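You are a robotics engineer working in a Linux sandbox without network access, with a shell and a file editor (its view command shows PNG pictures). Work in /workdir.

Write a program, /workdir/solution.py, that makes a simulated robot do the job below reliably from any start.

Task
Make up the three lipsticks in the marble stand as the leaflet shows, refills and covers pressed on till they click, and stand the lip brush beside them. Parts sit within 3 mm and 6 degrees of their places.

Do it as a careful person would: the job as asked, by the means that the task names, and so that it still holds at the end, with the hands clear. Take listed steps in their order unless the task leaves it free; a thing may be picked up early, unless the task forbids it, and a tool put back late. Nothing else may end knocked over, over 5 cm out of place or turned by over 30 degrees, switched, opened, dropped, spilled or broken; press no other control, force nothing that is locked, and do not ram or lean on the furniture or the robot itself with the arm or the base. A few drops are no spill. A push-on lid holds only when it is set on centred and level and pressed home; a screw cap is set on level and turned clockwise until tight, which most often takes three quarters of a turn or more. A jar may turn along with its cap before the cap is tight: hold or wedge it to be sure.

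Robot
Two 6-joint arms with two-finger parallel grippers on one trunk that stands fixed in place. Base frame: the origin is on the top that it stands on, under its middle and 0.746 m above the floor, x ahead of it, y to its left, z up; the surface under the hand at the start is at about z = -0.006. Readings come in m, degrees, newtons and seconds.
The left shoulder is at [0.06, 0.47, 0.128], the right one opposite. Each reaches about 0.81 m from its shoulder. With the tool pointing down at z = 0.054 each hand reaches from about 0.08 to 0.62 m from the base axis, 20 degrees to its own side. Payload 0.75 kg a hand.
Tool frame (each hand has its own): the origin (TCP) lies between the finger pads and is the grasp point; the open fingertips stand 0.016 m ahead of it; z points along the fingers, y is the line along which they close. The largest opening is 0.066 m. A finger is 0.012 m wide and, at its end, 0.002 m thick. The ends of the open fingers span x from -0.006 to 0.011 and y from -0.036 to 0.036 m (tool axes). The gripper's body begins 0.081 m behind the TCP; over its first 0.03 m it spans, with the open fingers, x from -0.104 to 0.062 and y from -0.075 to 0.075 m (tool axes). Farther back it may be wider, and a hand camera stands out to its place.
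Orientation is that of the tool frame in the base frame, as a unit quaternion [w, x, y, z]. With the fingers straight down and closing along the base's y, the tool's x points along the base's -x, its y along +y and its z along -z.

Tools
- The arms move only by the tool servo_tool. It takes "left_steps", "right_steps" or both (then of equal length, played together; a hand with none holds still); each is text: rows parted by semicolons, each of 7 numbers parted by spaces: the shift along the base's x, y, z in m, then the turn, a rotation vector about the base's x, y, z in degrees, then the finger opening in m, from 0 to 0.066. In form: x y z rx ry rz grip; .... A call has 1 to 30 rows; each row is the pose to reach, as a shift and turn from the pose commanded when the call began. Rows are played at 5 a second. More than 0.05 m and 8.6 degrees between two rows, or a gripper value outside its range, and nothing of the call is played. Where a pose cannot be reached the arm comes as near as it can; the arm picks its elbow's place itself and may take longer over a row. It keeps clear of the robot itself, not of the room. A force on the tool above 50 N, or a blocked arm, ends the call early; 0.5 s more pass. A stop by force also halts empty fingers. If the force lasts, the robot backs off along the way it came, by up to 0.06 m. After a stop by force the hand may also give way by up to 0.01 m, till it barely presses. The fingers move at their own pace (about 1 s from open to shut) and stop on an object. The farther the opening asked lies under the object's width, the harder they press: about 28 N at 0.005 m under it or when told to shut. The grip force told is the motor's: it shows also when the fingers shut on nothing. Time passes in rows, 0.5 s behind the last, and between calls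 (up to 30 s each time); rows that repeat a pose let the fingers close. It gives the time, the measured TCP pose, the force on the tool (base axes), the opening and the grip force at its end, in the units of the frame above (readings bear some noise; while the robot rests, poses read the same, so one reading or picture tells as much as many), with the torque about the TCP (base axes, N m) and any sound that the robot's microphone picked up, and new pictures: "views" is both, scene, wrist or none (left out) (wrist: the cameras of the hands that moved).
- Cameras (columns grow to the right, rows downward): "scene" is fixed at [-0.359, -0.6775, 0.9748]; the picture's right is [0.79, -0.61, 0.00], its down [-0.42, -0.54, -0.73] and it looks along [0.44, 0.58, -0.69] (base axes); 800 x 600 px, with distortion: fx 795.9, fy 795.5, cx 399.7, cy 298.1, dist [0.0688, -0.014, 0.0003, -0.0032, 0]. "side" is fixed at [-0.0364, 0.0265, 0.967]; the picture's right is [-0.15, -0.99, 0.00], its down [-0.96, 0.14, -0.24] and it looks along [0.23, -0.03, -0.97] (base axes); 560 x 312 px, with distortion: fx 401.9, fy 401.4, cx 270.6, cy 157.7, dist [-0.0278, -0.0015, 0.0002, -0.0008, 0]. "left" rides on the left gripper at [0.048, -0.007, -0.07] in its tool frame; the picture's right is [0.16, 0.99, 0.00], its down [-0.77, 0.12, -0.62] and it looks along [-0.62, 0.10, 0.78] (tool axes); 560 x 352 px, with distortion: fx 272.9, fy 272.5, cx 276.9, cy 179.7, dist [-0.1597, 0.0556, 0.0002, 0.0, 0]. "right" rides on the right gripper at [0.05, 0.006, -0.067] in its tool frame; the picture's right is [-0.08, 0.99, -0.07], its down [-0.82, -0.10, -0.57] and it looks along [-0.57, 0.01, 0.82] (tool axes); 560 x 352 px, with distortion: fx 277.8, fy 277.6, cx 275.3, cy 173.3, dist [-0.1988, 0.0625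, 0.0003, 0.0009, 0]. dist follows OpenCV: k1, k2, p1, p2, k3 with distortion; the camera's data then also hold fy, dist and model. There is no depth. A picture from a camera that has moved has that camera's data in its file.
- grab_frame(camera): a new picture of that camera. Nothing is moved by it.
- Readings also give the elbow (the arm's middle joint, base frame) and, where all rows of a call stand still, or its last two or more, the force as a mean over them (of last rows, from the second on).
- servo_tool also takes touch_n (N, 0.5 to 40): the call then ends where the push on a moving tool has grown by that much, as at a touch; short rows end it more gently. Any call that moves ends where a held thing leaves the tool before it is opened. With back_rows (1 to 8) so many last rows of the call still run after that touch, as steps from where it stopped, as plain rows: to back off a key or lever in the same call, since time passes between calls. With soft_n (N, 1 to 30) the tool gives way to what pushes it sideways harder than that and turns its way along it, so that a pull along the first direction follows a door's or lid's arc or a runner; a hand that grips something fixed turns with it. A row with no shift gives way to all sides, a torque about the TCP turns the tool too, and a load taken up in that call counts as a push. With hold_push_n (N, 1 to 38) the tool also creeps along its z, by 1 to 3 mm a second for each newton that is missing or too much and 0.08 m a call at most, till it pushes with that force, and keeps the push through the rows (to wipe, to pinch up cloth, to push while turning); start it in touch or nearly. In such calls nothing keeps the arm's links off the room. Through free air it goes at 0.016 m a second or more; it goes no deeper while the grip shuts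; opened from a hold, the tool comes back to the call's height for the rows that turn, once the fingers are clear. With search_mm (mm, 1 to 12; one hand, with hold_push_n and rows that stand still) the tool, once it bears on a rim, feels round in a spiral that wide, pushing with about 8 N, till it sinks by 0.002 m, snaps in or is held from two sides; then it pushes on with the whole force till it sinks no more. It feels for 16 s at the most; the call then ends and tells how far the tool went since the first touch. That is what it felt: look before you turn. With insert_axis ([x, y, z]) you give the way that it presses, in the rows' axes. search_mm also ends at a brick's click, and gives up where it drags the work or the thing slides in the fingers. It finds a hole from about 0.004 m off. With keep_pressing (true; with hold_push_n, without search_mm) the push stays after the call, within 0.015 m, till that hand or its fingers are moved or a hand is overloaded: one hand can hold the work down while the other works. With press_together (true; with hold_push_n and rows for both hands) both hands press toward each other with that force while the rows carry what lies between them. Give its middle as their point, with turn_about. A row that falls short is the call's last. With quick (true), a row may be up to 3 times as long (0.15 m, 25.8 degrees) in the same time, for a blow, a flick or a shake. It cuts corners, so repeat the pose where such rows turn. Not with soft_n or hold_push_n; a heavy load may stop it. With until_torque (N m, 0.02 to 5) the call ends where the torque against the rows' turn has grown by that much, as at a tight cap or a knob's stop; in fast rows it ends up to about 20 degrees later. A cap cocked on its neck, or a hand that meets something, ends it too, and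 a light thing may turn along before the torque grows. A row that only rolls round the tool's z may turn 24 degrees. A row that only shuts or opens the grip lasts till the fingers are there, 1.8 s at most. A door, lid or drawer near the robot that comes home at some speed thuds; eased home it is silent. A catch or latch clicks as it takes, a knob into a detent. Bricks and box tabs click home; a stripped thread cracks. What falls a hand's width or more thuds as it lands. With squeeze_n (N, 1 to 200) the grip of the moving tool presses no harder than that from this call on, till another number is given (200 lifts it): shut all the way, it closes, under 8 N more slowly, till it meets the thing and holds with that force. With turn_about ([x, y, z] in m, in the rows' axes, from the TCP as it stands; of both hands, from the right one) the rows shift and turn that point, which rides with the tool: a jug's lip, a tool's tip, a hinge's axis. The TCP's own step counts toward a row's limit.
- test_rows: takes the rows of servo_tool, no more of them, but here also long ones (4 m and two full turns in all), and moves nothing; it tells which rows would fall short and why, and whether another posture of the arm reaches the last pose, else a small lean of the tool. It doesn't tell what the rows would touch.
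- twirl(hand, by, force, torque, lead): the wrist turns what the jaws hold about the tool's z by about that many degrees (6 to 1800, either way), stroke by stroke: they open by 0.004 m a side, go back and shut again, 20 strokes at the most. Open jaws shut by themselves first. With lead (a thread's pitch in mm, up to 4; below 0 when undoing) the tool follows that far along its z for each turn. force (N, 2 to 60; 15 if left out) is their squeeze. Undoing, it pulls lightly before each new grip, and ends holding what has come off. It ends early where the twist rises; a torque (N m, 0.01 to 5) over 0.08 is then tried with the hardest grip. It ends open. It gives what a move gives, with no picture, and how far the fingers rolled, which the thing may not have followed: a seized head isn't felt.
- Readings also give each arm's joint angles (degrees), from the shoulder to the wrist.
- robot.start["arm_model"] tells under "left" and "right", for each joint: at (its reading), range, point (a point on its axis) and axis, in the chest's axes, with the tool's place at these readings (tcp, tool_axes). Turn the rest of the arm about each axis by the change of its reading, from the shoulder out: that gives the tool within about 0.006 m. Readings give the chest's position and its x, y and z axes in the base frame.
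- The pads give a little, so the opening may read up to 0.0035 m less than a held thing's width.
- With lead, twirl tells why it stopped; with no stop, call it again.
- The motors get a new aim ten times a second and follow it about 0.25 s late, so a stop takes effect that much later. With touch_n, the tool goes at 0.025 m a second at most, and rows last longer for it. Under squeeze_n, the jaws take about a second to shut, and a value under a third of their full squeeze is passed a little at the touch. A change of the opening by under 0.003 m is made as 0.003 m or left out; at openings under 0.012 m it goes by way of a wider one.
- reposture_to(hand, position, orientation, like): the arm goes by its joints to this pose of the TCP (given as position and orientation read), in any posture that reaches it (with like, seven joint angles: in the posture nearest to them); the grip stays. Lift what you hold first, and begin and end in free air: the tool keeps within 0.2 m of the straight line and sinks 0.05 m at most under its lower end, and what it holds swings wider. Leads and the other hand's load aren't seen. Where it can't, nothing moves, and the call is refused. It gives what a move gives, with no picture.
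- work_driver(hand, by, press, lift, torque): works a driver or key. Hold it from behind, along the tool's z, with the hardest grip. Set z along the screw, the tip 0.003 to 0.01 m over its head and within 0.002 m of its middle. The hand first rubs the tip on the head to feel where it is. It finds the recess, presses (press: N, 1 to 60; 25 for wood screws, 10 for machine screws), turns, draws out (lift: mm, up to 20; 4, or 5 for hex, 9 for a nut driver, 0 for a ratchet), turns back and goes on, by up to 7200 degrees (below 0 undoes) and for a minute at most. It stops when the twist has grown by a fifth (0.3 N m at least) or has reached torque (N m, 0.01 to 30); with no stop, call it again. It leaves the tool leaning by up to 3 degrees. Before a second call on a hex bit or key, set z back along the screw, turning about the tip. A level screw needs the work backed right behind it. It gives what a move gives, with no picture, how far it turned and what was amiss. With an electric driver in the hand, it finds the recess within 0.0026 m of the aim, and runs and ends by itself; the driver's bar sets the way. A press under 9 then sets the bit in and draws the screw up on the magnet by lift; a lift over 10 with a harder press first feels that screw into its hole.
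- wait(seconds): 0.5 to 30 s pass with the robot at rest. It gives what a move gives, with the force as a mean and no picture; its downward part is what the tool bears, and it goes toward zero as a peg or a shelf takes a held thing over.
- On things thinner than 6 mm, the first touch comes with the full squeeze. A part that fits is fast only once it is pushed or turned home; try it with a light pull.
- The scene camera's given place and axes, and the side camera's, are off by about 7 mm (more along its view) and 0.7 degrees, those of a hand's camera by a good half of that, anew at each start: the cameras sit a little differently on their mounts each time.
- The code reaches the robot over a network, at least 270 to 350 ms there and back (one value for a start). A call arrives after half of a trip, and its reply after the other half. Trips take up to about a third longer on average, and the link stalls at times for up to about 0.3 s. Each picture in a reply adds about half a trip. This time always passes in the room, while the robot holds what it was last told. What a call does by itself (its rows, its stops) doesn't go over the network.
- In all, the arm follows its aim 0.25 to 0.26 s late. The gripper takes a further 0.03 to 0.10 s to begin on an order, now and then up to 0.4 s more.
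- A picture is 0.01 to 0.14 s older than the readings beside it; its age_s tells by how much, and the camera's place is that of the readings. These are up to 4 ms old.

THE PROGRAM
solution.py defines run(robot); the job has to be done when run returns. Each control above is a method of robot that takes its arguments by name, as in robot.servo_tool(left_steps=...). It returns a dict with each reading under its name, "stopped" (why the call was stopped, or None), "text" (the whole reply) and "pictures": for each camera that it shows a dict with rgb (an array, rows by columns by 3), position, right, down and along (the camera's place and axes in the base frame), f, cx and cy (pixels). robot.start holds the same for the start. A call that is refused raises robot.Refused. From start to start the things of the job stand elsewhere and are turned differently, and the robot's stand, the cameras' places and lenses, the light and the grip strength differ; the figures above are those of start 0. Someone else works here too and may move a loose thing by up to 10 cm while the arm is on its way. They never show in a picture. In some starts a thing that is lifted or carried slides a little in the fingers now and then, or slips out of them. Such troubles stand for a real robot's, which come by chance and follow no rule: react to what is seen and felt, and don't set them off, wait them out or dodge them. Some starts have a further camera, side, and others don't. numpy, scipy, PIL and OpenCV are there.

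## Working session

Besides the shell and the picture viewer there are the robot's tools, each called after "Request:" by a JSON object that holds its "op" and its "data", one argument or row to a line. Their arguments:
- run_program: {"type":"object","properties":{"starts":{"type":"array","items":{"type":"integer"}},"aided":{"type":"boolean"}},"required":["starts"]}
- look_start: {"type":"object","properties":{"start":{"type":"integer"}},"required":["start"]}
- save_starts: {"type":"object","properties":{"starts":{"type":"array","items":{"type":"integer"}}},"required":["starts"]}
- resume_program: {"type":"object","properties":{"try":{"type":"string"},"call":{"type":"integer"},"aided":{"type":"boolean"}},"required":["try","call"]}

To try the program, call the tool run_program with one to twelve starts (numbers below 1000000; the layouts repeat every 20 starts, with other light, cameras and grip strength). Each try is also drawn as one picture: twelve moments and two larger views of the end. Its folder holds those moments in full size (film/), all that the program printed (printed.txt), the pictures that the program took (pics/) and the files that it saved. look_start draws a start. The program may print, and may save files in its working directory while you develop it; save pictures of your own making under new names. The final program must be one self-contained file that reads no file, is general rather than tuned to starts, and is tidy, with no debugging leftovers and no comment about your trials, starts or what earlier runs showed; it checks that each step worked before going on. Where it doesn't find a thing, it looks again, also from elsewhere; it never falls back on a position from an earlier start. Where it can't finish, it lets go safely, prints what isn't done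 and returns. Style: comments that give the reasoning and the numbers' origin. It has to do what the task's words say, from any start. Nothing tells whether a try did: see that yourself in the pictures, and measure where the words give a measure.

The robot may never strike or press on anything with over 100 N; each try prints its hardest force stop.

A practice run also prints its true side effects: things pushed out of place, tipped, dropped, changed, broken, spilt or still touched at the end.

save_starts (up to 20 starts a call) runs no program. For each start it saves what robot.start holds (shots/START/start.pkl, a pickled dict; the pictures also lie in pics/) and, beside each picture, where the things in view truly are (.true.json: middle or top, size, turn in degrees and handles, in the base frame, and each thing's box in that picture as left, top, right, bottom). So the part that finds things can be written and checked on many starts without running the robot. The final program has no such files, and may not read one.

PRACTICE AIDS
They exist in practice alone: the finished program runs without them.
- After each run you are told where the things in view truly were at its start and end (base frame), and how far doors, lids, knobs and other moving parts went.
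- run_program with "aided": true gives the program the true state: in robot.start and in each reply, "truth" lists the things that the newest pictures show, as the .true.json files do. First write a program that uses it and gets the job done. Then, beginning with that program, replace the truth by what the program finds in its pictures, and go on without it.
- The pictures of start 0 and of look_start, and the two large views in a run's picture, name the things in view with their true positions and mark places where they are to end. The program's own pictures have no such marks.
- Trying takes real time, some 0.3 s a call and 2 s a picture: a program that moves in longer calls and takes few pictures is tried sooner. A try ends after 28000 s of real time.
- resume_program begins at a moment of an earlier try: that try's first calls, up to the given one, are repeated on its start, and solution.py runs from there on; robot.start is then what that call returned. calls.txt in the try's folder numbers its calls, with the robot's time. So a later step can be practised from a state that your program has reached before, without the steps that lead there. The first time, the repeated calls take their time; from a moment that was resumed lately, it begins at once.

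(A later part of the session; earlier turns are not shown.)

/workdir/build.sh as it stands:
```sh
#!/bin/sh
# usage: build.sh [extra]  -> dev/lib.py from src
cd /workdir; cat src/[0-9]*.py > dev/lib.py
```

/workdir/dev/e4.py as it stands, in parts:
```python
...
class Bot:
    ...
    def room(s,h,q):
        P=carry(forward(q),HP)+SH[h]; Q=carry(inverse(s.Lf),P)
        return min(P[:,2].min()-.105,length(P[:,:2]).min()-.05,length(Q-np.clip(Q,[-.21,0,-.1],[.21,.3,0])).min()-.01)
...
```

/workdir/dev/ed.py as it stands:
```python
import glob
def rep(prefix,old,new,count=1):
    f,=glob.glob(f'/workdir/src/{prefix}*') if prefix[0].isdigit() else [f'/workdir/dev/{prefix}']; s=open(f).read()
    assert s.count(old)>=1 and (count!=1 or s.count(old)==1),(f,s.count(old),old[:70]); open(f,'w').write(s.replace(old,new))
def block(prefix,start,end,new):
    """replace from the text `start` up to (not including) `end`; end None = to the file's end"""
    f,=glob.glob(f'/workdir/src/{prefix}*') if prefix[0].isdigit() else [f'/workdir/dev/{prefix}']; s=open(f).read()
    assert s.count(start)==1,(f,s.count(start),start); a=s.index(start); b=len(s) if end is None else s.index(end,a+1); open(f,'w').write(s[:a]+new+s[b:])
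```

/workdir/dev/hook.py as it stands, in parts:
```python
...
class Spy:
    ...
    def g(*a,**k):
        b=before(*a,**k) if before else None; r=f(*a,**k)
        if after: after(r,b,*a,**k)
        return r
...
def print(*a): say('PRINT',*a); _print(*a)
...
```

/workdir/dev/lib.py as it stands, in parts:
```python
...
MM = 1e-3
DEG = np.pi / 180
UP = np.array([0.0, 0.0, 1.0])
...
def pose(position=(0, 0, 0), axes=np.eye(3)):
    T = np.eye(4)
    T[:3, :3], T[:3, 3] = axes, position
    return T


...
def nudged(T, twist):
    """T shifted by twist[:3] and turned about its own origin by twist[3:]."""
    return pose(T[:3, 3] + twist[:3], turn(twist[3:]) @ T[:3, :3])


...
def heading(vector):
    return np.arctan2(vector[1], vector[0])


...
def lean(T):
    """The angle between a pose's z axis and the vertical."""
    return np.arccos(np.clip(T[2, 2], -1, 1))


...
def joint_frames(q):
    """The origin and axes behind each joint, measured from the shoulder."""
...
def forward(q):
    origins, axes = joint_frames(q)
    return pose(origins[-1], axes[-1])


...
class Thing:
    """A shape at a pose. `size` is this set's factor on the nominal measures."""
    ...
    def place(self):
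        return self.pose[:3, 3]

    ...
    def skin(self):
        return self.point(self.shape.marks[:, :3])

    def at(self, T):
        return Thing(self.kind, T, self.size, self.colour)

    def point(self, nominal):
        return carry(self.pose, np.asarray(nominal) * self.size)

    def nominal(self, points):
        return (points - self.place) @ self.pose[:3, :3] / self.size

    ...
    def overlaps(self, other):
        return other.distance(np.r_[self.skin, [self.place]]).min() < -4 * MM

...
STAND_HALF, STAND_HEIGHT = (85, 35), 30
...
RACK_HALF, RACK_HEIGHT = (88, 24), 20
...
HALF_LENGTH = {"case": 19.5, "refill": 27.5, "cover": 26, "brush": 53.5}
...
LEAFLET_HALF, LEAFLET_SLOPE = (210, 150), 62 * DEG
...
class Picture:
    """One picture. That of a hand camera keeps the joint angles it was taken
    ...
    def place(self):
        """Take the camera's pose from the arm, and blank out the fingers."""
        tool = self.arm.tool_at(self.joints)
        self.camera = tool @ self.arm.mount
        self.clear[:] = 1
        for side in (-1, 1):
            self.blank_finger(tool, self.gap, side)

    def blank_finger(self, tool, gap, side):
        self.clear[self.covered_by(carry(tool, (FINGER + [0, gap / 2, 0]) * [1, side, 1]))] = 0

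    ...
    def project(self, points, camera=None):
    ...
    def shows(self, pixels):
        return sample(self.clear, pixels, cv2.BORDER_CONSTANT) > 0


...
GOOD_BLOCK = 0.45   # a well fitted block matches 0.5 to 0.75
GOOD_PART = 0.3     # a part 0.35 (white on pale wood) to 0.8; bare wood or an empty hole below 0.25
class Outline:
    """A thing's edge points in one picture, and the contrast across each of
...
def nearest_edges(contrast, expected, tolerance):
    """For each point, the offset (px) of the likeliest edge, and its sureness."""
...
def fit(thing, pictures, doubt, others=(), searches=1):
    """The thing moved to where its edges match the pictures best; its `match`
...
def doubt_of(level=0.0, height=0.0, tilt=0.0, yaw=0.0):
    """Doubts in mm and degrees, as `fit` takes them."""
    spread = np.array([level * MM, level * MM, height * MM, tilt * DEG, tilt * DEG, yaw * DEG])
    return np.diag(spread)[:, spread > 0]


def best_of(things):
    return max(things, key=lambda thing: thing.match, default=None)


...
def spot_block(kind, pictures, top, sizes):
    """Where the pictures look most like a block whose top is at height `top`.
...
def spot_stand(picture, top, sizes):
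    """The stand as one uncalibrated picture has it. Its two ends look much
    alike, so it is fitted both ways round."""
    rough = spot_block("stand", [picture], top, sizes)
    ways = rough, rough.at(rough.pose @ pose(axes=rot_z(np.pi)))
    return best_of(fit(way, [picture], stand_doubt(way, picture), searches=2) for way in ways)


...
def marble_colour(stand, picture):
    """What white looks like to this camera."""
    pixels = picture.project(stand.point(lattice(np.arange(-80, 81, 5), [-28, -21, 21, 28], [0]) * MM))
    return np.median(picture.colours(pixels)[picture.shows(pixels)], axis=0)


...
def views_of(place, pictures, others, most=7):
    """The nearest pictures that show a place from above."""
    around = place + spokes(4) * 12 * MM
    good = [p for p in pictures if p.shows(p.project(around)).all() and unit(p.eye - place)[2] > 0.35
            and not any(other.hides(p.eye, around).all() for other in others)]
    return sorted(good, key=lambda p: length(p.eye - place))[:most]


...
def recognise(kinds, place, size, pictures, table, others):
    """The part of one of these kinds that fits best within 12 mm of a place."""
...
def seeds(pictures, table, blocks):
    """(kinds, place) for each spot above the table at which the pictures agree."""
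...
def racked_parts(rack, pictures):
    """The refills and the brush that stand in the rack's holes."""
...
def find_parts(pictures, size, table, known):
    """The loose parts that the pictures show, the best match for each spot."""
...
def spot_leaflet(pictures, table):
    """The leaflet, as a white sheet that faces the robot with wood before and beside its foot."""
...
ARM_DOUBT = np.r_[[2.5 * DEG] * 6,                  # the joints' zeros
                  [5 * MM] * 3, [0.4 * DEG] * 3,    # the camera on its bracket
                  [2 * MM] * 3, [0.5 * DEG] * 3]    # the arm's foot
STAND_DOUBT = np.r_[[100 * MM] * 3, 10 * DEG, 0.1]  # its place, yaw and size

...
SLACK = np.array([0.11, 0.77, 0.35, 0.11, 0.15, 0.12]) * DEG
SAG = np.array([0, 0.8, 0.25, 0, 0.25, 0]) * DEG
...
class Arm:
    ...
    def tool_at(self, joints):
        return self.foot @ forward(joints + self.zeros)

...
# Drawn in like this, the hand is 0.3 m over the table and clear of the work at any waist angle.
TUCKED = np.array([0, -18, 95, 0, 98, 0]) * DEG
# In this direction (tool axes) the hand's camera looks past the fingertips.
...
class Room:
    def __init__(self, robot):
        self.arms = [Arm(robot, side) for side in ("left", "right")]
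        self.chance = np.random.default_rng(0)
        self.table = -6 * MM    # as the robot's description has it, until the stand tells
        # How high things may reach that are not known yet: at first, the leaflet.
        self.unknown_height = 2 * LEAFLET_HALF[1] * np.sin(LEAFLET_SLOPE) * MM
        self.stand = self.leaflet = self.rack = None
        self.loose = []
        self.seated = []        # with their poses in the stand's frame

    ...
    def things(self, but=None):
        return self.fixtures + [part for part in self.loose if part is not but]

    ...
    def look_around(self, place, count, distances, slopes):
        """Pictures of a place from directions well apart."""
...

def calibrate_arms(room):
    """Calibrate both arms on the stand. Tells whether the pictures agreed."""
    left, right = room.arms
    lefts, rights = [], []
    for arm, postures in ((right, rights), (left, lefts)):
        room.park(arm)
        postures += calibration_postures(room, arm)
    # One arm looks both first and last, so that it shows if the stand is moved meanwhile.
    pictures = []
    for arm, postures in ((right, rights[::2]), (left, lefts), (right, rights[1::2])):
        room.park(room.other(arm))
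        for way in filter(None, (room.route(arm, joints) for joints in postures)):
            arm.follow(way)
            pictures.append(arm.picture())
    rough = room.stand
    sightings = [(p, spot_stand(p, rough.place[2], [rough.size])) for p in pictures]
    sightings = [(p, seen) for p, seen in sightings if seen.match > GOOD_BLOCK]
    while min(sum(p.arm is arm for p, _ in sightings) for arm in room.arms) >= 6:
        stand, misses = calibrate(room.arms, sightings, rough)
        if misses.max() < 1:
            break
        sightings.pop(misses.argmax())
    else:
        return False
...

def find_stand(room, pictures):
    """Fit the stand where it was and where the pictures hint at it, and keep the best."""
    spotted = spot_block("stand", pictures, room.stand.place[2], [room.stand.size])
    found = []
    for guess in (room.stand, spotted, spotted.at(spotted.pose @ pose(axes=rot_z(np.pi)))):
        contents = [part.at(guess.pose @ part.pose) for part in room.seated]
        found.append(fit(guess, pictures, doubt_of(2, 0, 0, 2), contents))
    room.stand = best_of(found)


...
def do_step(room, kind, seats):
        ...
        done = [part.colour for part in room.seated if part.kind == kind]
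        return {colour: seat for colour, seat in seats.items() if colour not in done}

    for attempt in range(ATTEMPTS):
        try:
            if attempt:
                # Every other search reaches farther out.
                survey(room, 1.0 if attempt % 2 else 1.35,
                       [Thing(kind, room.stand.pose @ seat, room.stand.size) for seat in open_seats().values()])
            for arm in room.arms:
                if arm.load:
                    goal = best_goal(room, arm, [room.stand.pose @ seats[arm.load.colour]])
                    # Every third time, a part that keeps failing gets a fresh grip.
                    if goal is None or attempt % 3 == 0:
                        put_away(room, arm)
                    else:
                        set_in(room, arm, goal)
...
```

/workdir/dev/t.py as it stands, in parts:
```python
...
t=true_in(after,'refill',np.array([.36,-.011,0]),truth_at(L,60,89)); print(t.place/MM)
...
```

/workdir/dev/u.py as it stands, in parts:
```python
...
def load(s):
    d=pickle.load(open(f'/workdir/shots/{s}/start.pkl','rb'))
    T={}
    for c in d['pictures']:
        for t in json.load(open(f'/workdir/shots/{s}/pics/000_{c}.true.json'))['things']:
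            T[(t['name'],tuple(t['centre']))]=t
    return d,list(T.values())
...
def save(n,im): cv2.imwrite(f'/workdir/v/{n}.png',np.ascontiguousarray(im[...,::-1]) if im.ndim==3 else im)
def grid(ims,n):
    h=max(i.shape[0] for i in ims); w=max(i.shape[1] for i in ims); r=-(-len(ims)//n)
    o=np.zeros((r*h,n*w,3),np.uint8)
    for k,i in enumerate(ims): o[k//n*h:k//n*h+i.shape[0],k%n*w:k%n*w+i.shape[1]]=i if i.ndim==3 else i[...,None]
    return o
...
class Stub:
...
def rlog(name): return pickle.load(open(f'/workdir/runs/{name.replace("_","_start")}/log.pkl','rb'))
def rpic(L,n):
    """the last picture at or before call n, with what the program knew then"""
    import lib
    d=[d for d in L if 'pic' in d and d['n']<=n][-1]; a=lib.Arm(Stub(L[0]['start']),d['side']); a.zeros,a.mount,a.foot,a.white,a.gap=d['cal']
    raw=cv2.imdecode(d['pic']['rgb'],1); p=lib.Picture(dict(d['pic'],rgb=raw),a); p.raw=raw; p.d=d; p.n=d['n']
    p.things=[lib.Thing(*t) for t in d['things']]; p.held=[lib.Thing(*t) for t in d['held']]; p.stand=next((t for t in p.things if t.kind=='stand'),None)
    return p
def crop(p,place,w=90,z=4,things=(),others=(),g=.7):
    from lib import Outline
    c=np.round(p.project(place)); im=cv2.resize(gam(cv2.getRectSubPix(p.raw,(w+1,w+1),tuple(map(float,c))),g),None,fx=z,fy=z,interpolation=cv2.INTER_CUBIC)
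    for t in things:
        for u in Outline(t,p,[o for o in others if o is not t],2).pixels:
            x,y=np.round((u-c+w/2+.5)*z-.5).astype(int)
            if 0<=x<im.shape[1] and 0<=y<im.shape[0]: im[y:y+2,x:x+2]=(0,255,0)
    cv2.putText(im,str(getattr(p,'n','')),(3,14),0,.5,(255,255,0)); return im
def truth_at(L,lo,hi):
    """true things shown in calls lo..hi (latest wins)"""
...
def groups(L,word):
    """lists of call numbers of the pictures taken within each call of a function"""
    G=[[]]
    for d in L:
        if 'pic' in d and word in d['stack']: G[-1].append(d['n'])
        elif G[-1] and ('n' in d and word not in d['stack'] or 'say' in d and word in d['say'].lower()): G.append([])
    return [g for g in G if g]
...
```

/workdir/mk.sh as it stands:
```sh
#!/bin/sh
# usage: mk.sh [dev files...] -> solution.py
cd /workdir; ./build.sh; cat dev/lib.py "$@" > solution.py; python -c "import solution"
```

```bash
cd /workdir/dev; cat > t33.py <<'E'
# collect edge marks of stand / rack / leaflet over a run
import sys,time,pickle; from u import *
import lib; from lib import *
for run in sys.argv[1:]:
    L=rlog(run); g=groups(L,'survey')[0]; after=rpic(L,g[-1]+9); first=min(d['n'] for d in L if 'sink' in d.get('stack',()))
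    blocks={t.kind:t for t in after.things if t.kind in('stand','rack')}; M=[]; hist={'left':[],'right':[]}
    rackend=min([int(d['say'].split()[0][1:]) for d in L if 'PLAN' in d.get('say','') and 'refill' in d['say']]+[9999]); rackend=min(rackend,158) if run=='010_2' else rackend
    for d in L:
        if 'aim' in d: hist[d['side']].append(d)
        if 'pic' not in d or d['n']>rackend: continue
        p=rpic(L,d['n']); cal=[e['cal'] for e in L if 'pic' in e and e['side']==d['side']][-1]; p.arm.zeros,p.arm.mount,p.arm.foot,p.arm.white,_=cal; p.place()
        h=hist[d['side']]
        for k,b in blocks.items():
            if k=='stand' and d['n']>first or p.shows(p.project(b.skin)).mean()<.5: continue
            oth=[t for t in (p.things if d['n']>g[-1] else after.things) if t.kind!=k]+p.held
            r=fit(b,[p],doubt_of(2,2,.7,.7),oth)
            if r.match<.45: continue
            o=Outline(r,p,oth,4); off,w=nearest_edges(o.contrast,np.zeros(len(o.pixels)),1.2); half=STAND_HALF if k=='stand' else RACK_HALF
            c=(w>.3)&(o.nominal[:,2]==0)&((abs(o.nominal[:,:2])/MM>np.subtract(half,1)).any(1))
            if c.sum()>25: M.append(dict(n=d['n'],kind=k,side=d['side'],q=p.joints,lead=h[-1]['aim']-h[-1]['joints'],prev=h[-2]['joints'] if len(h)>1 else p.joints,nom=o.nominal[c][::2],px=(o.pixels+o.across*off[:,None])[c][::2],ac=o.across[c][::2],cal='calibrate_arms' in d['stack'],intr=(p.focal,p.centre,p.distortion),mount=p.arm.told_mount,sh=p.arm.shoulder))
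    pickle.dump((M,{k:(b.pose,b.size) for k,b in blocks.items()}),open(f'/tmp/marks{run}.pkl','wb')); print(run,len(M))
E
cat > t34.py <<'E'
import sys,time,pickle; from u import *
import lib; from lib import *
np.set_printoptions(precision=2)
def grav(q):
    o,R=joint_frames(q); about=np.array([r[:,k] for r,k in zip(R,(2,1,1,2,1,2))])
    ms=[(1,.8,o[2]*.6),(2,.3,o[2]+.35*(o[3]-o[2])),(3,.4,o[2]+.85*(o[3]-o[2])),(4,.15,o[3]+.04*R[4][:,2]),(5,.6,o[3]+.1*R[4][:,2]-.015*R[5][:,0])]
    return np.array([sum(m*9.8*np.cross(c-o[j],-UP)@about[j] for k,m,c in ms if k>=j) for j in range(6)])
MODELS={'base':lambda m:[], 'grav':lambda m:[m['g']/[1,4,3,.5,.5,.1]], 'sign':lambda m:[np.tanh(m['g']/[1,.2,.2,.05,.05,.02])],
 'dir':lambda m:[np.sign(m['q']-m['prev'])],'lead':lambda m:[(m['lead']+SAG)/SLACK/2],'ecc':lambda m:[np.sin(m['q']),np.cos(m['q'])]}
for run in sys.argv[2:]:
  M,B=pickle.load(open(f'/tmp/marks{run}.pkl','rb'))
  for m in M: m['g']=grav(m['q']); p=Picture.__new__(Picture); p.focal,p.centre,p.distortion=m['intr']; m['p']=p
  for name in sys.argv[1].split(','):
    for m in M: m['f']=np.array(sum((MODELS[n](m) for n in name.split('+')),[])).reshape(-1,6)
    nf=len(M[0]['f']); AD=np.r_[ARM_DOUBT,[.7*DEG]*6*nf]
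    def res(x,Ms):
        T={k:Thing(k,nudged(B[k][0],np.r_[x[i*5:i*5+3]*.02,0,0,x[i*5+3]*.05]),B[k][1]+.03*x[i*5+4]) for i,k in enumerate(B)}; A=dict(zip(('left','right'),x[10:].reshape(2,-1)*AD)); out=[]
        for m in Ms:
            e=A[m['side']]; cam=nudged(pose(m['sh']),e[12:18])@forward(m['q']+e[:6]+(e[18:].reshape(-1,6)*m['f']).sum(0))@nudged(m['mount'],e[6:12])
            out.append(((m['p'].project(T[m['kind']].point(m['nom']),cam)-m['px'])*m['ac']).sum(1))
        return out
    def cost(x): off=np.concatenate(res(x,M)); return np.r_[2*off/(1+(off/.5)**2)**.3,x]
    x=least_squares(cost,np.zeros(10+2*len(AD)),ftol=1e-3,max_nfev=20).x; r=np.array([np.percentile(abs(o),75) for o in res(x,M)])
    print(run,name,'px75 median %.2f p90 %.2f max %.2f'%(np.median(r),np.percentile(r,90),r.max()),*(x[10:].reshape(2,-1)*AD)[:,18:]/DEG,flush=True)
E
(python t33.py 010_0 010_2 & python t33.py 010_3 010_5; wait); (python t34.py base,grav,sign,dir,lead,ecc 010_0 010_2 >/tmp/a.txt & python t34.py base,grav,sign,dir,lead,ecc 010_3 010_5 >/tmp/b.txt; wait); cat /tmp/a.txt /tmp/b.txt
```

```text
010_3 67
010_5 80
010_0 89
010_2 52
010_0 base px75 median 0.28 p90 0.47 max 0.84 [] []
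010_0 grav px75 median 0.27 p90 0.43 max 0.60 [ 0.   -0.08  0.05 -0.02 -0.07 -0.09] [-0.    0.03 -0.36  0.14  0.07 -0.09]
010_0 sign px75 median 0.29 p90 0.47 max 0.88 [-0.    0.01  0.02 -0.01 -0.02 -0.03] [ 0.    0.04 -0.02  0.01 -0.01 -0.01]
010_0 dir px75 median 0.27 p90 0.44 max 0.83 [-0.   -0.01  0.01  0.   -0.    0.04] [ 0.   -0.01 -0.    0.   -0.   -0.01]
010_0 lead px75 median 0.27 p90 0.41 max 0.58 [ 0.01 -0.02  0.02  0.    0.01  0.03] [-0.01 -0.01 -0.01 -0.03 -0.   -0.01]
010_0 ecc px75 median 0.25 p90 0.40 max 0.57 [ 0.09  0.   -0.03  0.04  0.03  0.02 -0.01 -0.35 -0.14 -0.   -0.08 -0.03] [ 0.16  0.12  0.24 -0.07 -0.05 -0.01 -0.02 -0.07 -0.12 -0.16 -0.1   0.02]
010_2 base px75 median 0.27 p90 0.39 max 0.54 [] []
010_2 grav px75 median 0.25 p90 0.41 max 0.58 [ 0.   -0.06  0.14 -0.05 -0.03 -0.03] [-0.   -0.02 -0.17  0.03  0.06  0.03]
010_2 sign px75 median 0.27 p90 0.41 max 0.55 [ 0.   -0.03  0.01 -0.01 -0.    0.02] [ 0.   -0.01 -0.01 -0.01  0.01  0.02]
010_2 dir px75 median 0.26 p90 0.41 max 0.60 [ 0.   -0.03 -0.02 -0.    0.    0.02] [ 0.   -0.01  0.01 -0.01 -0.01 -0.02]
010_2 lead px75 median 0.26 p90 0.37 max 0.58 [-0.   -0.01  0.    0.01  0.    0.01] [ 0.   -0.01  0.01  0.01  0.   -0.01]
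010_2 ecc px75 median 0.24 p90 0.37 max 0.47 [-0.13 -0.32  0.19  0.09 -0.1  -0.02 -0.02 -0.53  0.04  0.02 -0.07 -0.01] [-0.04 -0.01  0.    0.05  0.01  0.07 -0.03 -0.22 -0.    0.16 -0.01  0.01]
010_3 base px75 median 0.27 p90 0.46 max 2.18 [] []
010_3 grav px75 median 0.27 p90 0.46 max 2.20 [ 0.   -0.   -0.24 -0.04 -0.01  0.08] [ 0.   -0.03  0.04  0.03  0.    0.04]
010_3 sign px75 median 0.27 p90 0.46 max 2.11 [-0.    0.07 -0.05  0.02  0.02  0.04] [ 0.    0.03 -0.01 -0.01 -0.01  0.01]
010_3 dir px75 median 0.27 p90 0.44 max 2.13 [ 0.01 -0.01  0.01 -0.02 -0.01 -0.01] [ 0.02 -0.   -0.01  0.   -0.01  0.  ]
010_3 lead px75 median 0.28 p90 0.43 max 2.30 [ 0.   -0.01 -0.    0.01 -0.02 -0.02] [ 0.01 -0.02 -0.   -0.    0.   -0.01]
010_3 ecc px75 median 0.25 p90 0.41 max 2.15 [-0.35  0.13  0.06 -0.   -0.18  0.    0.27 -0.15 -0.16  0.09 -0.13 -0.  ] [ 0.3   0.14 -0.02  0.02  0.09  0.03 -0.05  0.03 -0.09 -0.06 -0.04  0.  ]
010_5 base px75 median 0.26 p90 0.44 max 0.95 [] []
010_5 grav px75 median 0.26 p90 0.42 max 0.90 [-0.   -0.03  0.1  -0.    0.    0.14] [-0.    0.01 -0.16  0.09  0.04  0.  ]
010_5 sign px75 median 0.26 p90 0.42 max 1.03 [ 0.    0.03 -0.02 -0.01 -0.    0.07] [-0.   -0.02 -0.01  0.02 -0.01 -0.01]
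010_5 dir px75 median 0.26 p90 0.42 max 0.86 [-0.01  0.   -0.   -0.01 -0.   -0.  ] [ 0.01  0.01  0.01 -0.02  0.01  0.01]
010_5 lead px75 median 0.25 p90 0.42 max 0.95 [-0.01 -0.01  0.    0.    0.    0.  ] [-0.01  0.02 -0.   -0.01  0.01 -0.02]
010_5 ecc px75 median 0.24 p90 0.40 max 0.67 [-0.08  0.01  0.01  0.06  0.1   0.05  0.08 -0.05 -0.05  0.02 -0.   -0.05] [-0.08  0.13 -0.13 -0.08  0.14 -0.01 -0.18 -0.12 -0.05 -0.    0.07  0.01]
```

```bash
cd /workdir/dev; python - <<'E'
from ed import *
block('55','STAND_DOUBT =',None,'''BLOCK_DOUBT = doubt_of(100, 100, 0, 10)
SIZE_DOUBT = 0.1


class Sighting:
    """Where a picture shows the border of a block's top, its one crisp edge
    (the holes are chamfered). `seen` is the block as fitted in this picture alone."""

    def __init__(self, block, picture, seen, others=()):
        self.block, self.picture = block, picture
        outline = Outline(seen, picture, others, 4)
        offsets, weights = nearest_edges(outline.contrast, np.zeros(len(outline.pixels)), 1.2)
        half = block.shape.solids[0][1]
        crisp = ((weights > 0.3) & (outline.nominal[:, 2] == 0)
                 & (abs(outline.nominal) > half - MM)[:, :2].any(1))
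        self.nominal, self.across = outline.nominal[crisp], outline.across[crisp]
        self.pixels = outline.pixels[crisp] + self.across * offsets[crisp, None]

    def misses(self):
        """By how many pixels the present calibration misses each point."""
        arm = self.picture.arm
        camera = arm.tool_at(self.picture.joints) @ arm.mount
        return ((self.picture.project(self.block.point(self.nominal), camera) - self.pixels) * self.across).sum(1)


def sightings_of(block, pictures, others=()):
    """Sightings of a block whose pose is known to a few mm."""
    fits = [(p, fit(block, [p], doubt_of(2, 2, 0.7, 0.7), others))
            for p in pictures if p.shows(p.project(block.skin)).mean() > 0.5]
    return [Sighting(block, p, seen, others) for p, seen in fits if seen.match > GOOD_BLOCK]


def calibrate(arms, sightings):
    """Set the arms' errors, and the blocks' poses and size, so that the sightings agree."""
    poses = {sighting.block: sighting.block.pose for sighting in sightings}
    size, split = sightings[0].block.size, len(arms) * len(ARM_DOUBT)

    def cost(amounts):
        for arm, errors in zip(arms, amounts[:split].reshape(len(arms), -1) * ARM_DOUBT):
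            arm.zeros = errors[:6]
            arm.mount = nudged(arm.told_mount, errors[6:12])
            arm.foot = nudged(pose(arm.shoulder), errors[12:])
        for block, errors in zip(poses, amounts[split:-1].reshape(len(poses), -1)):
            block.pose, block.size = nudged(poses[block], BLOCK_DOUBT @ errors), size + SIZE_DOUBT * amounts[-1]
        # Misses of over half a pixel weigh less, so that a wrong picture stands out.
        off = np.concatenate([sighting.misses() for sighting in sightings])
        return np.r_[2 * off / (1 + (off / 0.5) ** 2) ** 0.3, amounts]

    start = np.zeros(split + len(poses) * BLOCK_DOUBT.shape[1] + 1)
    cost(least_squares(cost, start, ftol=1e-4, max_nfev=60).x)
''')
block('70','    rough = room.stand\n','def find_stand','''    stand = room.stand
    fits = [(p, spot_stand(p, stand.place[2], [stand.size])) for p in pictures]
    sightings = [Sighting(stand, p, seen) for p, seen in fits if seen.match > GOOD_BLOCK]
    while min(sum(s.picture.arm is arm for s in sightings) for arm in room.arms) >= 6:
        calibrate(room.arms, sightings)
        misses = [np.percentile(np.r_[abs(s.misses()), 9], 75) for s in sightings]
        if max(misses) < 1:
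            break
        sightings.pop(np.argmax(misses))
    else:
        return False
    pictures = [s.picture.place() for s in sightings]
    room.sightings = sightings_of(stand.at(stand.pose), pictures)
    for arm in room.arms:
        arm.white = np.median([marble_colour(stand, p) for p in pictures if p.arm is arm], axis=0)
    room.table = stand.skin[:, 2].min()
    return True


def survey(room, spread=1.0, seats=()):
    """Find everything anew, in the strip before the leaflet; `spread` widens it.
    `seats` are parts as they would sit in the stand: a lost one may have dropped in."""
    front = room.leaflet.point([0, -LEAFLET_HALF[1] * MM, 0])[0]
    pictures = []
    for y, back in itertools.product((-0.2, -0.03, 0.03, 0.2), (0.08, 0.27)):
        place = np.array([max(front - back * spread, 0.1), y * spread, room.table])
        pictures += room.look_around(place, 2, (0.27, 0.34), (50, 85))
    find_blocks(room, pictures)
    size = room.stand.size
    parts = racked_parts(room.rack, pictures) if room.rack else []
    sitting = [fit(seat, views_of(seat.place, pictures, ()), doubt_of(1, 3, 4, 2), room.fixtures)
               for seat in (seat.at(room.stand.pose @ seat.pose) for seat in seats)]
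    parts += [part for part in sitting if part.match > GOOD_BLOCK]
    parts += find_parts(pictures, size, room.table, room.fixtures + parts)
    room.loose = [part for part in parts if part.match > GOOD_PART]
    # What may still turn up unseen is a part that someone has moved: a refill's height at most.
    room.unknown_height = 2 * HALF_LENGTH["refill"] * size * MM


def find_blocks(room, pictures):
    """Find the stand, the rack and the leaflet. These pictures have the blocks in
    all their corners, so they also sharpen the calibration."""
    find_stand(room, pictures)
    stand = room.stand
    rack = fit(spot_block("rack", pictures, room.table + RACK_HEIGHT * stand.size * MM, [stand.size]),
               pictures, doubt_of(2, 1, 0, 2), [stand])
    room.rack = rack if rack.match > GOOD_PART and not rack.overlaps(stand) else None
    sightings = room.sightings + sightings_of(stand, pictures, room.built)
    calibrate(room.arms, sightings + (sightings_of(rack, pictures, [stand]) if room.rack else []))
    for picture in pictures:
        picture.place()
    room.table = stand.point([0, 0, -STAND_HEIGHT * MM])[2]
    room.leaflet = best_of(fit(guess, pictures, doubt_of(10, 2, 1, 2), [stand], searches=2)
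                           for guess in (room.leaflet, spot_leaflet(pictures, room.table)))


''')
rep('70','room.table = stand.skin[:, 2].min()','room.table = stand.point([0, 0, -STAND_HEIGHT * MM])[2]')
rep('40','''            self.blank_finger(tool, self.gap, side)
''','''            self.blank_finger(tool, self.gap, side)
        return self
''')
rep('65','''        self.loose = []
''','''        self.sightings = []     # those that the arms were first calibrated on
        self.loose = []
''')
rep('65','np.array([0, -18, 95, 0, 98, 0])','np.array([0, -25, 100, 0, 98, 0])')
rep('90','[Thing(kind, room.stand.pose @ seat, room.stand.size) for','[Thing(kind, seat, room.stand.size) for')
E
cd ..; ./mk.sh dev/hook.py; cd dev; cat > t35.py <<'E'
# replay calibration + first survey from a log
import sys,time; from u import *
import lib; from lib import *
np.set_printoptions(precision=1)
for run in sys.argv[1:]:
    L=rlog(run); room=Room(Stub(L[0]['start'])); A={a.side:a for a in room.arms}
    def pics(ns):
        P=[rpic(L,n) for n in ns]
        for p in P: A[p.arm.side].white=p.arm.white; p.arm=A[p.arm.side]; p.place()
        return P
    g=groups(L,'survey')[0]; C=pics(groups(L,'calibrate_arms')[-1]); stand=C[0].stand
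    fits=[(p,spot_stand(p,stand.place[2],[stand.size])) for p in C]; S=[Sighting(stand,p,s) for p,s in fits if s.match>GOOD_BLOCK]; calibrate(room.arms,S)
    room.stand=stand; room.sightings=sightings_of(stand.at(stand.pose),[p.place() for p in C]); room.table=stand.point([0,0,-.03])[2]
    P=pics(g); room.leaflet=[t for t in P[0].things if t.kind=='leaflet'][0]
    it=iter([P]+[[]]*20); room.look_around=lambda *a:next(it); t0=time.time(); survey(room); T=truth_at(L,0,g[-1]); st=[t for t in T if 'stand' in t['name']][0]
    print(run,'%.0fs size %.3f/%.3f'%(time.time()-t0,room.stand.size,st['size'][0]/.17),'stand %.2f rack %.2f leaf %.2f'%tuple(fit(b,P,doubt_of(1,1,0,1),room.things(but=b) if 0 else ()).match for b in (room.stand,room.rack,room.leaflet)),*['%s%.2f'%(p.kind[:2],p.match) for p in room.loose])
    print('  err',*[min((p.place-t['centre'] for t in T if t['name'].endswith(p.kind)),key=length).__mul__(1e3).round().astype(int) for p in room.loose])
E
(python t35.py 010_0 010_2 >/tmp/a.txt & python t35.py 010_3 010_5 >/tmp/b.txt; wait); cat /tmp/a.txt /tmp/b.txt
```

```text
010_0 32s size 1.024/1.018 stand 0.75 rack 0.60 leaf 0.72 re0.56 re0.71 br0.76 co0.71 ca0.68 co0.62 ca0.62 co0.59 ca0.38
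  err [-1  4  0] [1 4 0] [1 4 0] [ 2  4 -1] [-2  3  1] [1 2 0] [-2  2  1] [ 2  2 -1] [-2  4  1]
010_2 27s size 1.028/1.029 stand 0.73 rack 0.58 leaf 0.66 re0.71 re0.73 br0.83 co0.71 co0.69 re0.69 ca0.65 ca0.61 co0.60 ca0.39
  err [ 3  3 -1] [ 3  4 -1] [ 3  4 -1] [ 3  3 -1] [ 4  2 -1] [ 3  4 -1] [2 3 0] [ 2  3 -1] [ 4  2 -1] [2 3 0]
010_3 33s size 1.049/1.047 stand 0.76 rack 0.66 leaf 0.74 re0.83 re0.82 br0.82 co0.77 co0.71 re0.70 ca0.69 ca0.67 co0.65 ca0.61
  err [-1  0  0] [-1  1  0] [-2  1  0] [-2  1  1] [-3  2  1] [-1  1  1] [0 1 1] [-1  1  1] [-2  2  0] [0 1 1]
010_5 26s size 0.945/0.947 stand 0.77 rack 0.59 leaf 0.72 re0.73 re0.72 re0.56 br0.81 co0.76 co0.75 ca0.70 co0.64 ca0.63 ca0.45
  err [ 3  2 -1] [ 3  1 -1] [ 3  1 -1] [ 4  1 -1] [ 3  1 -1] [ 4  1 -1] [3 1 0] [ 4  0 -1] [ 3  1 -1] [2 0 0]
```

```bash
cd /workdir/dev; cat t35.py > t.py; cat >> t.py <<'E'
fix=room.fixtures+room.loose[:3]; table=room.table
sd=[p for k,p in seeds(P,table,fix) if k[0]=='refill']; print(sd)
_fit=lib.fit
def spy(t,*a,**k):
    r=_fit(t,*a,**k); print(t.place/MM,round(heading(t.pose[:3,2])/DEG),round(lean(t.pose)/DEG),'->',r.place/MM,round(heading(r.pose[:3,2])/DEG),round(lean(r.pose)/DEG),'m%.2f low %.1f'%(r.match,(r.skin[:,2].min()-table)/MM)); return r
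lib.fit=spy
best=recognise(['refill'],sd[0],room.stand.size,P,table,fix); lib.fit=_fit; V=views_of(sd[0],P,fix)
print([(p.n,round(float(fit(best,[p],doubt_of(1.5,0,0,2),fix).match),2)) for p in V])
print([(d['n'],t['centre'],t['yaw']) for d in L if 'pic' in d and d['n'] in (66,68,75,77,83,89) for t in d['reply']['truth'] if 'refill' in t['name'] and t['tilt']>45])
save('a',grid([crop(p,best.place,60,3,[best,room.rack],fix) for p in V],7))
E
python t.py 010_0
```

```text
010_0 16s size 1.024/1.018 stand 0.75 rack 0.60 leaf 0.72 re0.56 re0.71 br0.76 co0.71 ca0.68 co0.62 ca0.62 co0.59 ca0.38
  err [-1  4  0] [1 4 0] [1 4 0] [ 2  4 -1] [-2  3  1] [1 2 0] [-2  2  1] [ 2  2 -1] [-2  4  1]
[array([ 0.4, -0. ,  0. ]), array([ 0.3, -0. ,  0. ])]
[358.4  -7.4   1.2] 80 90 -> [358.5  -7.1  -2.1] 80 95 m0.22 low -4.2
[359.4  -7.    1.2] 70 90 -> [358.7  -6.   -2.7] 77 92 m0.19 low -4.1
[358.   -6.3   1.2] 60 90 -> [357.1  -5.8  -2.7] 67 94 m0.12 low -4.6
[357.5  -7.5   1.2] 90 90 -> [357.1  -6.8  -1.7] 91 89 m0.12 low -3.2
[349.    3.4   4.2] 20 90 -> [348.4   3.7   0.3] 26 93 m-0.14 low -1.5
[354.1  -4.9   1.2] 100 90 -> [352.6  -5.3  -0.4] 94 91 m0.07 low -1.8
[352.6  -5.3  -0.4] 94 91 -> [351.8  -4.2   0.3] 88 86 m0.03 low -1.6
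[351.8  -4.2   0.3] 88 90 -> [351.8  -4.2   0.1] 84 90 m0.01 low -1.1
[(68, 0.18), (75, -0.21), (66, 0.07), (83, 0.31), (81, 0.3), (72, 0.02), (89, 0.1)]
[(66, [0.36, -0.011, 0.001], -104.0), (68, [0.36, -0.011, 0.001], -104.0), (75, [0.36, -0.011, 0.001], -104.0), (77, [0.36, -0.011, 0.001], -104.0), (83, [0.36, -0.011, 0.001], -104.0), (89, [0.36, -0.011, 0.001], -104.0)]
```

View /workdir/v/a.png

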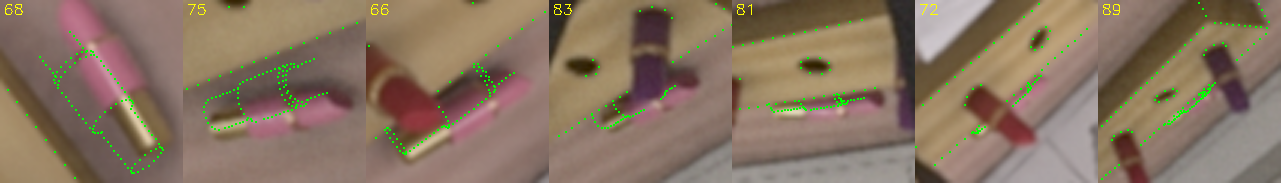

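```bash
cd /workdir && wc -l src/*.py && cat src/52_parts.py
```

```text
   94 src/10_geometry.py
   68 src/20_kinematics.py
  158 src/30_shapes.py
  100 src/35_measures.py
  105 src/40_pictures.py
  137 src/45_fitting.py
   60 src/50_stand.py
  186 src/52_parts.py
   37 src/53_leaflet.py
   61 src/55_calibration.py
  171 src/60_arm.py
  178 src/65_room.py
  169 src/70_survey.py
  120 src/75_plan.py
   63 src/80_handling.py
  148 src/85_inserting.py
  126 src/90_job.py
 1981 total


# ---------------------------------------------------------------------------
# Finding the small parts: seeds where the pictures agree on a paint or on sharp
# detail, then a search through the ways in which a part can rest there.
# ---------------------------------------------------------------------------

# The seed of a refill is in its coloured end, that of the brush in its handle (mm).
SEED_HEIGHT = {"refill": 9, "brush": -15}


def resting_ways(kind):
    """Axes of a part that stands, leans on a board's edge, lies or is upside down."""
    ways = {"case": ((0, 90, 15), (15, 360, 20), (90, 360, 15), (180, 90, 15)),
            "cover": ((0, 90, 15), (90, 360, 10), (180, 90, 15)),
            "refill": ((0, 1, 1), (90, 360, 10)),
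            "brush": ((0, 1, 1), (90, 360, 6))}[kind]
    return [rot_z(yaw * DEG) @ rot_y(tilt * DEG)
            for tilt, period, step in ways for yaw in range(0, period, step)]


def edge_cues(rgb, count=8):
    """Sureness of an edge at each pixel, for `count` directions across it."""
    down, right = np.gradient(rgb, axis=(0, 1))
    brightness = cv2.blur(length(rgb), (9, 9))
    return np.array([sureness(edge_contrast(c * right + s * down, c * down - s * right, brightness))
                     for c, s, _ in spokes(2 * count)[:count].astype(np.float32)])


class Patch:
    """What a picture shows round a place, at about 1.2 mm to a pixel, as cues:
    eight directions of edges and the four paints."""
    HALF = 64

    def __init__(self, picture, place):
        self.picture, self.middle = picture, picture.project(place)
        self.zoom = 1.2 * MM * picture.focal[0] / length(place - picture.eye)
        span = np.arange(-self.HALF, self.HALF + 1)
        pixels = self.middle + self.zoom * np.stack(np.meshgrid(span, span), -1)
        rgb = picture.colours(pixels)
        # Edges are widened to bridge the search's steps. Less than the usual share
        # of a cue counts against a pose; what is out of sight counts for nothing.
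        edges = [cv2.GaussianBlur(cv2.dilate(cue, None), (0, 0), 0.8) for cue in edge_cues(rgb)]
        self.cues = (np.r_[edges, paint_likeness(rgb / picture.white)] - 0.3) * picture.shows(pixels)

    def _index(self, points):
        column, row = np.rint((self.picture.project(points) - self.middle) / self.zoom).astype(int).T
        return row * self.cues.shape[2] + column

    def support(self, thing, shifts, others):
        """The mean cue under the thing's marks, for each shift of it."""
        nominal, directions, sorts = thing.marks_seen_from(self.picture.eye, others)
        points = thing.point(nominal)
        along = self.picture.project(points + MM * directions) - self.picture.project(points)
        across = np.rint(heading(along.T) / np.pi * 8).astype(int) + 4
        cue = np.where(sorts <= SHARP, across % 8, 8 + sorts - LACQUER)
        start = cue * self.cues[0].size + self.cues[0].size // 2 + self._index(points)
        moves = self._index(thing.place + shifts) - self._index(thing.place)
        return self.cues.take(start + moves[:, None], mode="clip").sum(1) / (len(points) + 5)


def views_of(place, pictures, others, most=7):
    """The nearest pictures that show a place from above."""
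    around = place + spokes(4) * 12 * MM
    good = [p for p in pictures if p.shows(p.project(around)).all() and unit(p.eye - place)[2] > 0.35
            and not any(other.hides(p.eye, around).all() for other in others)]
    return sorted(good, key=lambda p: length(p.eye - place))[:most]


def floor_under(points, table, blocks):
    """The height of the table, or of the stand's or rack's top, under each point."""
    floor = np.full(points.shape[:-1], table)
    for block in blocks:
        if block.kind in ("stand", "rack"):
            inside = points * [1, 1, 0] + UP * (block.place[2] - 5 * MM)
            floor = np.where(block.distance(inside) < -4 * MM, block.place[2], floor)
    return floor


def recognise(kinds, place, size, pictures, table, others):
    """The part of one of these kinds that fits best within 12 mm of a place."""
    pictures = views_of(place, pictures, others)
    if len(pictures) < 2:
        return None
    others = [other for other in others if other.distance(place) < 60 * MM]
    floor = floor_under(place, table, others)
    patches = [Patch(picture, place) for picture in pictures[:5]]
    level = np.arange(-12.5, 13, 2.5)
    shifts = lattice(level, level, [0, BOARD / 2, BOARD]) * MM
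    found = []
    for kind in kinds:
        guesses = []
        for axes in resting_ways(kind):
            middle = place - axes[:, 2] * SEED_HEIGHT.get(kind, 0) * MM
            guess = Thing(kind, pose(middle, axes), size)
            guess.pose[2, 3] += floor - guess.skin[:, 2].min()
            support = sum(patch.support(guess, shifts, others) for patch in patches)
            guesses.append((support.max(), guess.at(shifted(guess.pose, shifts[support.argmax()]))))
        guesses.sort(key=lambda guess: -guess[0])
        found += [fit(guess, pictures, doubt_of(1.5, 2, 4, 5), others) for _, guess in guesses[:6]]
    # A part neither floats nor sinks into anything.
    best = best_of(part for part in found
                   if -3 * MM < part.skin[:, 2].min() - floor < (BOARD + 4) * MM
                   and not any(part.overlaps(other) for other in others))
    return best and refit(best, pictures, others)


def refit(part, pictures, others):
    """The part fitted afresh. It is taken to rest flat unless leaning fits clearly better."""
    free = fit(part, pictures, doubt_of(1.5, 1.5, 5, 4), others)
    up = free.pose[2, :3]
    if abs(up[2]) < 0.7 and part.kind in ("refill", "brush"):
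        face = unit(up * [1, 1, 0])
    else:
        face = np.sign(up) * (abs(up) == abs(up).max())
    righted = nudged(free.pose, np.r_[0, 0, 0, np.cross(free.pose[:3, :3] @ face, UP)])
    flat = fit(part.at(righted), pictures, doubt_of(1, 1, 0, 3), others)
    return flat if flat.match > free.match - 0.03 else free


def seeds(pictures, table, blocks):
    """(kinds, place) for each spot above the table at which the pictures agree."""
    # Cue, its height in mm, the kinds it points to, blur in cells, how many at most.
    # A standing white case takes on the table's tint; its collar's detail gives it away.
    searches = ((0, 14, ("case", "cover"), 2, 8), (1, 8, ("refill",), 1.5, 4), (1, 38, ("refill",), 1, 1),
                (2, 6, ("brush",), 1.5, 2), (3, 39, ("case",), 1, 5))
    xs, ys = np.arange(0, 0.6, 3 * MM), np.arange(-0.42, 0.42, 3 * MM)
    ground = lattice(xs, ys, [0])
    ground[:, 2] = floor_under(ground, table, blocks)
    votes, voters = np.zeros((2, len(searches), len(ground)))
    for picture in pictures:
        cues = seed_cues(picture, blocks)
        for row, (cue, height, *_) in enumerate(searches):
            points = ground + UP * height * MM
            pixels = picture.project(points)
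            seen = picture.shows(pixels) & (unit(picture.eye - points)[:, 2] > 0.45)
            for block in blocks:
                seen[seen] = ~block.hides(picture.eye, points[seen], 2 * MM)
            votes[row, seen] += sample(cues[cue], pixels[seen], cv2.BORDER_REPLICATE)
            voters[row] += seen
    found = []
    for (_, _, kinds, blur, most), share in zip(searches, votes / np.maximum(voters + 0.5, 3)):
        share = gaussian_filter(share.reshape(len(xs), -1), blur)
        peaks = np.flatnonzero((share == maximum_filter(share, 15)) & (share > 0.25))
        found += [(kinds, ground[i] + UP * 12 * MM)
                  for i in sorted(peaks, key=lambda i: -share.flat[i])[:most]]
    return found


def seed_cues(picture, blocks):
    """Lacquer, wax, black and detail at each pixel, where nothing known explains them."""
    shades = picture.rgb / picture.white
    lacquer, wax, _, black = paint_likeness(shades)
    # Corners and rims have edges in all directions; wood stripes in only one.
    detail = 5 * np.min([cv2.GaussianBlur(cue, (0, 0), 5) for cue in edge_cues(picture.rgb, 4)], 0)
    cues = np.array([lacquer, wax, black * (1 - lacquer), np.minimum(detail, 1)], np.float32)
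    for block in blocks:
        known = picture.covered_by(block.skin)
        cues[2:, known] = 0
        if block.kind in ("stand", "leaflet"):
            cues[0, known] *= whiteness(shades[known]) == 0
        elif block.kind != "rack":
            cues[:2, known] = 0
    return cues


def racked_parts(rack, pictures):
    """The refills and the brush that stand in the rack's holes."""
    parts = []
    for x in RACK_HOLES:
        standing = [Thing(kind, pose(rack.point(np.array([x, 0, HALF_LENGTH[kind] - RACK_DEPTH]) * MM)),
                          rack.size) for kind in ("refill", "brush")]
        views = views_of(standing[0].place, pictures, ())
        parts.append(best_of(fit(part, views, doubt_of(1, 1, 2), [rack]) for part in standing))
    return [part for part in parts if part.match > GOOD_PART]


def find_parts(pictures, size, table, known):
    """The loose parts that the pictures show, the best match for each spot."""
    found = [recognise(kinds, place, size, pictures, table, known)
             for kinds, place in seeds(pictures, table, known)]
    parts = []
    for part in sorted(filter(None, found), key=lambda part: -part.match):
        if part.match > 0.2 and not any(part.overlaps(other) for other in parts):
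            parts.append(part)
    return parts
```

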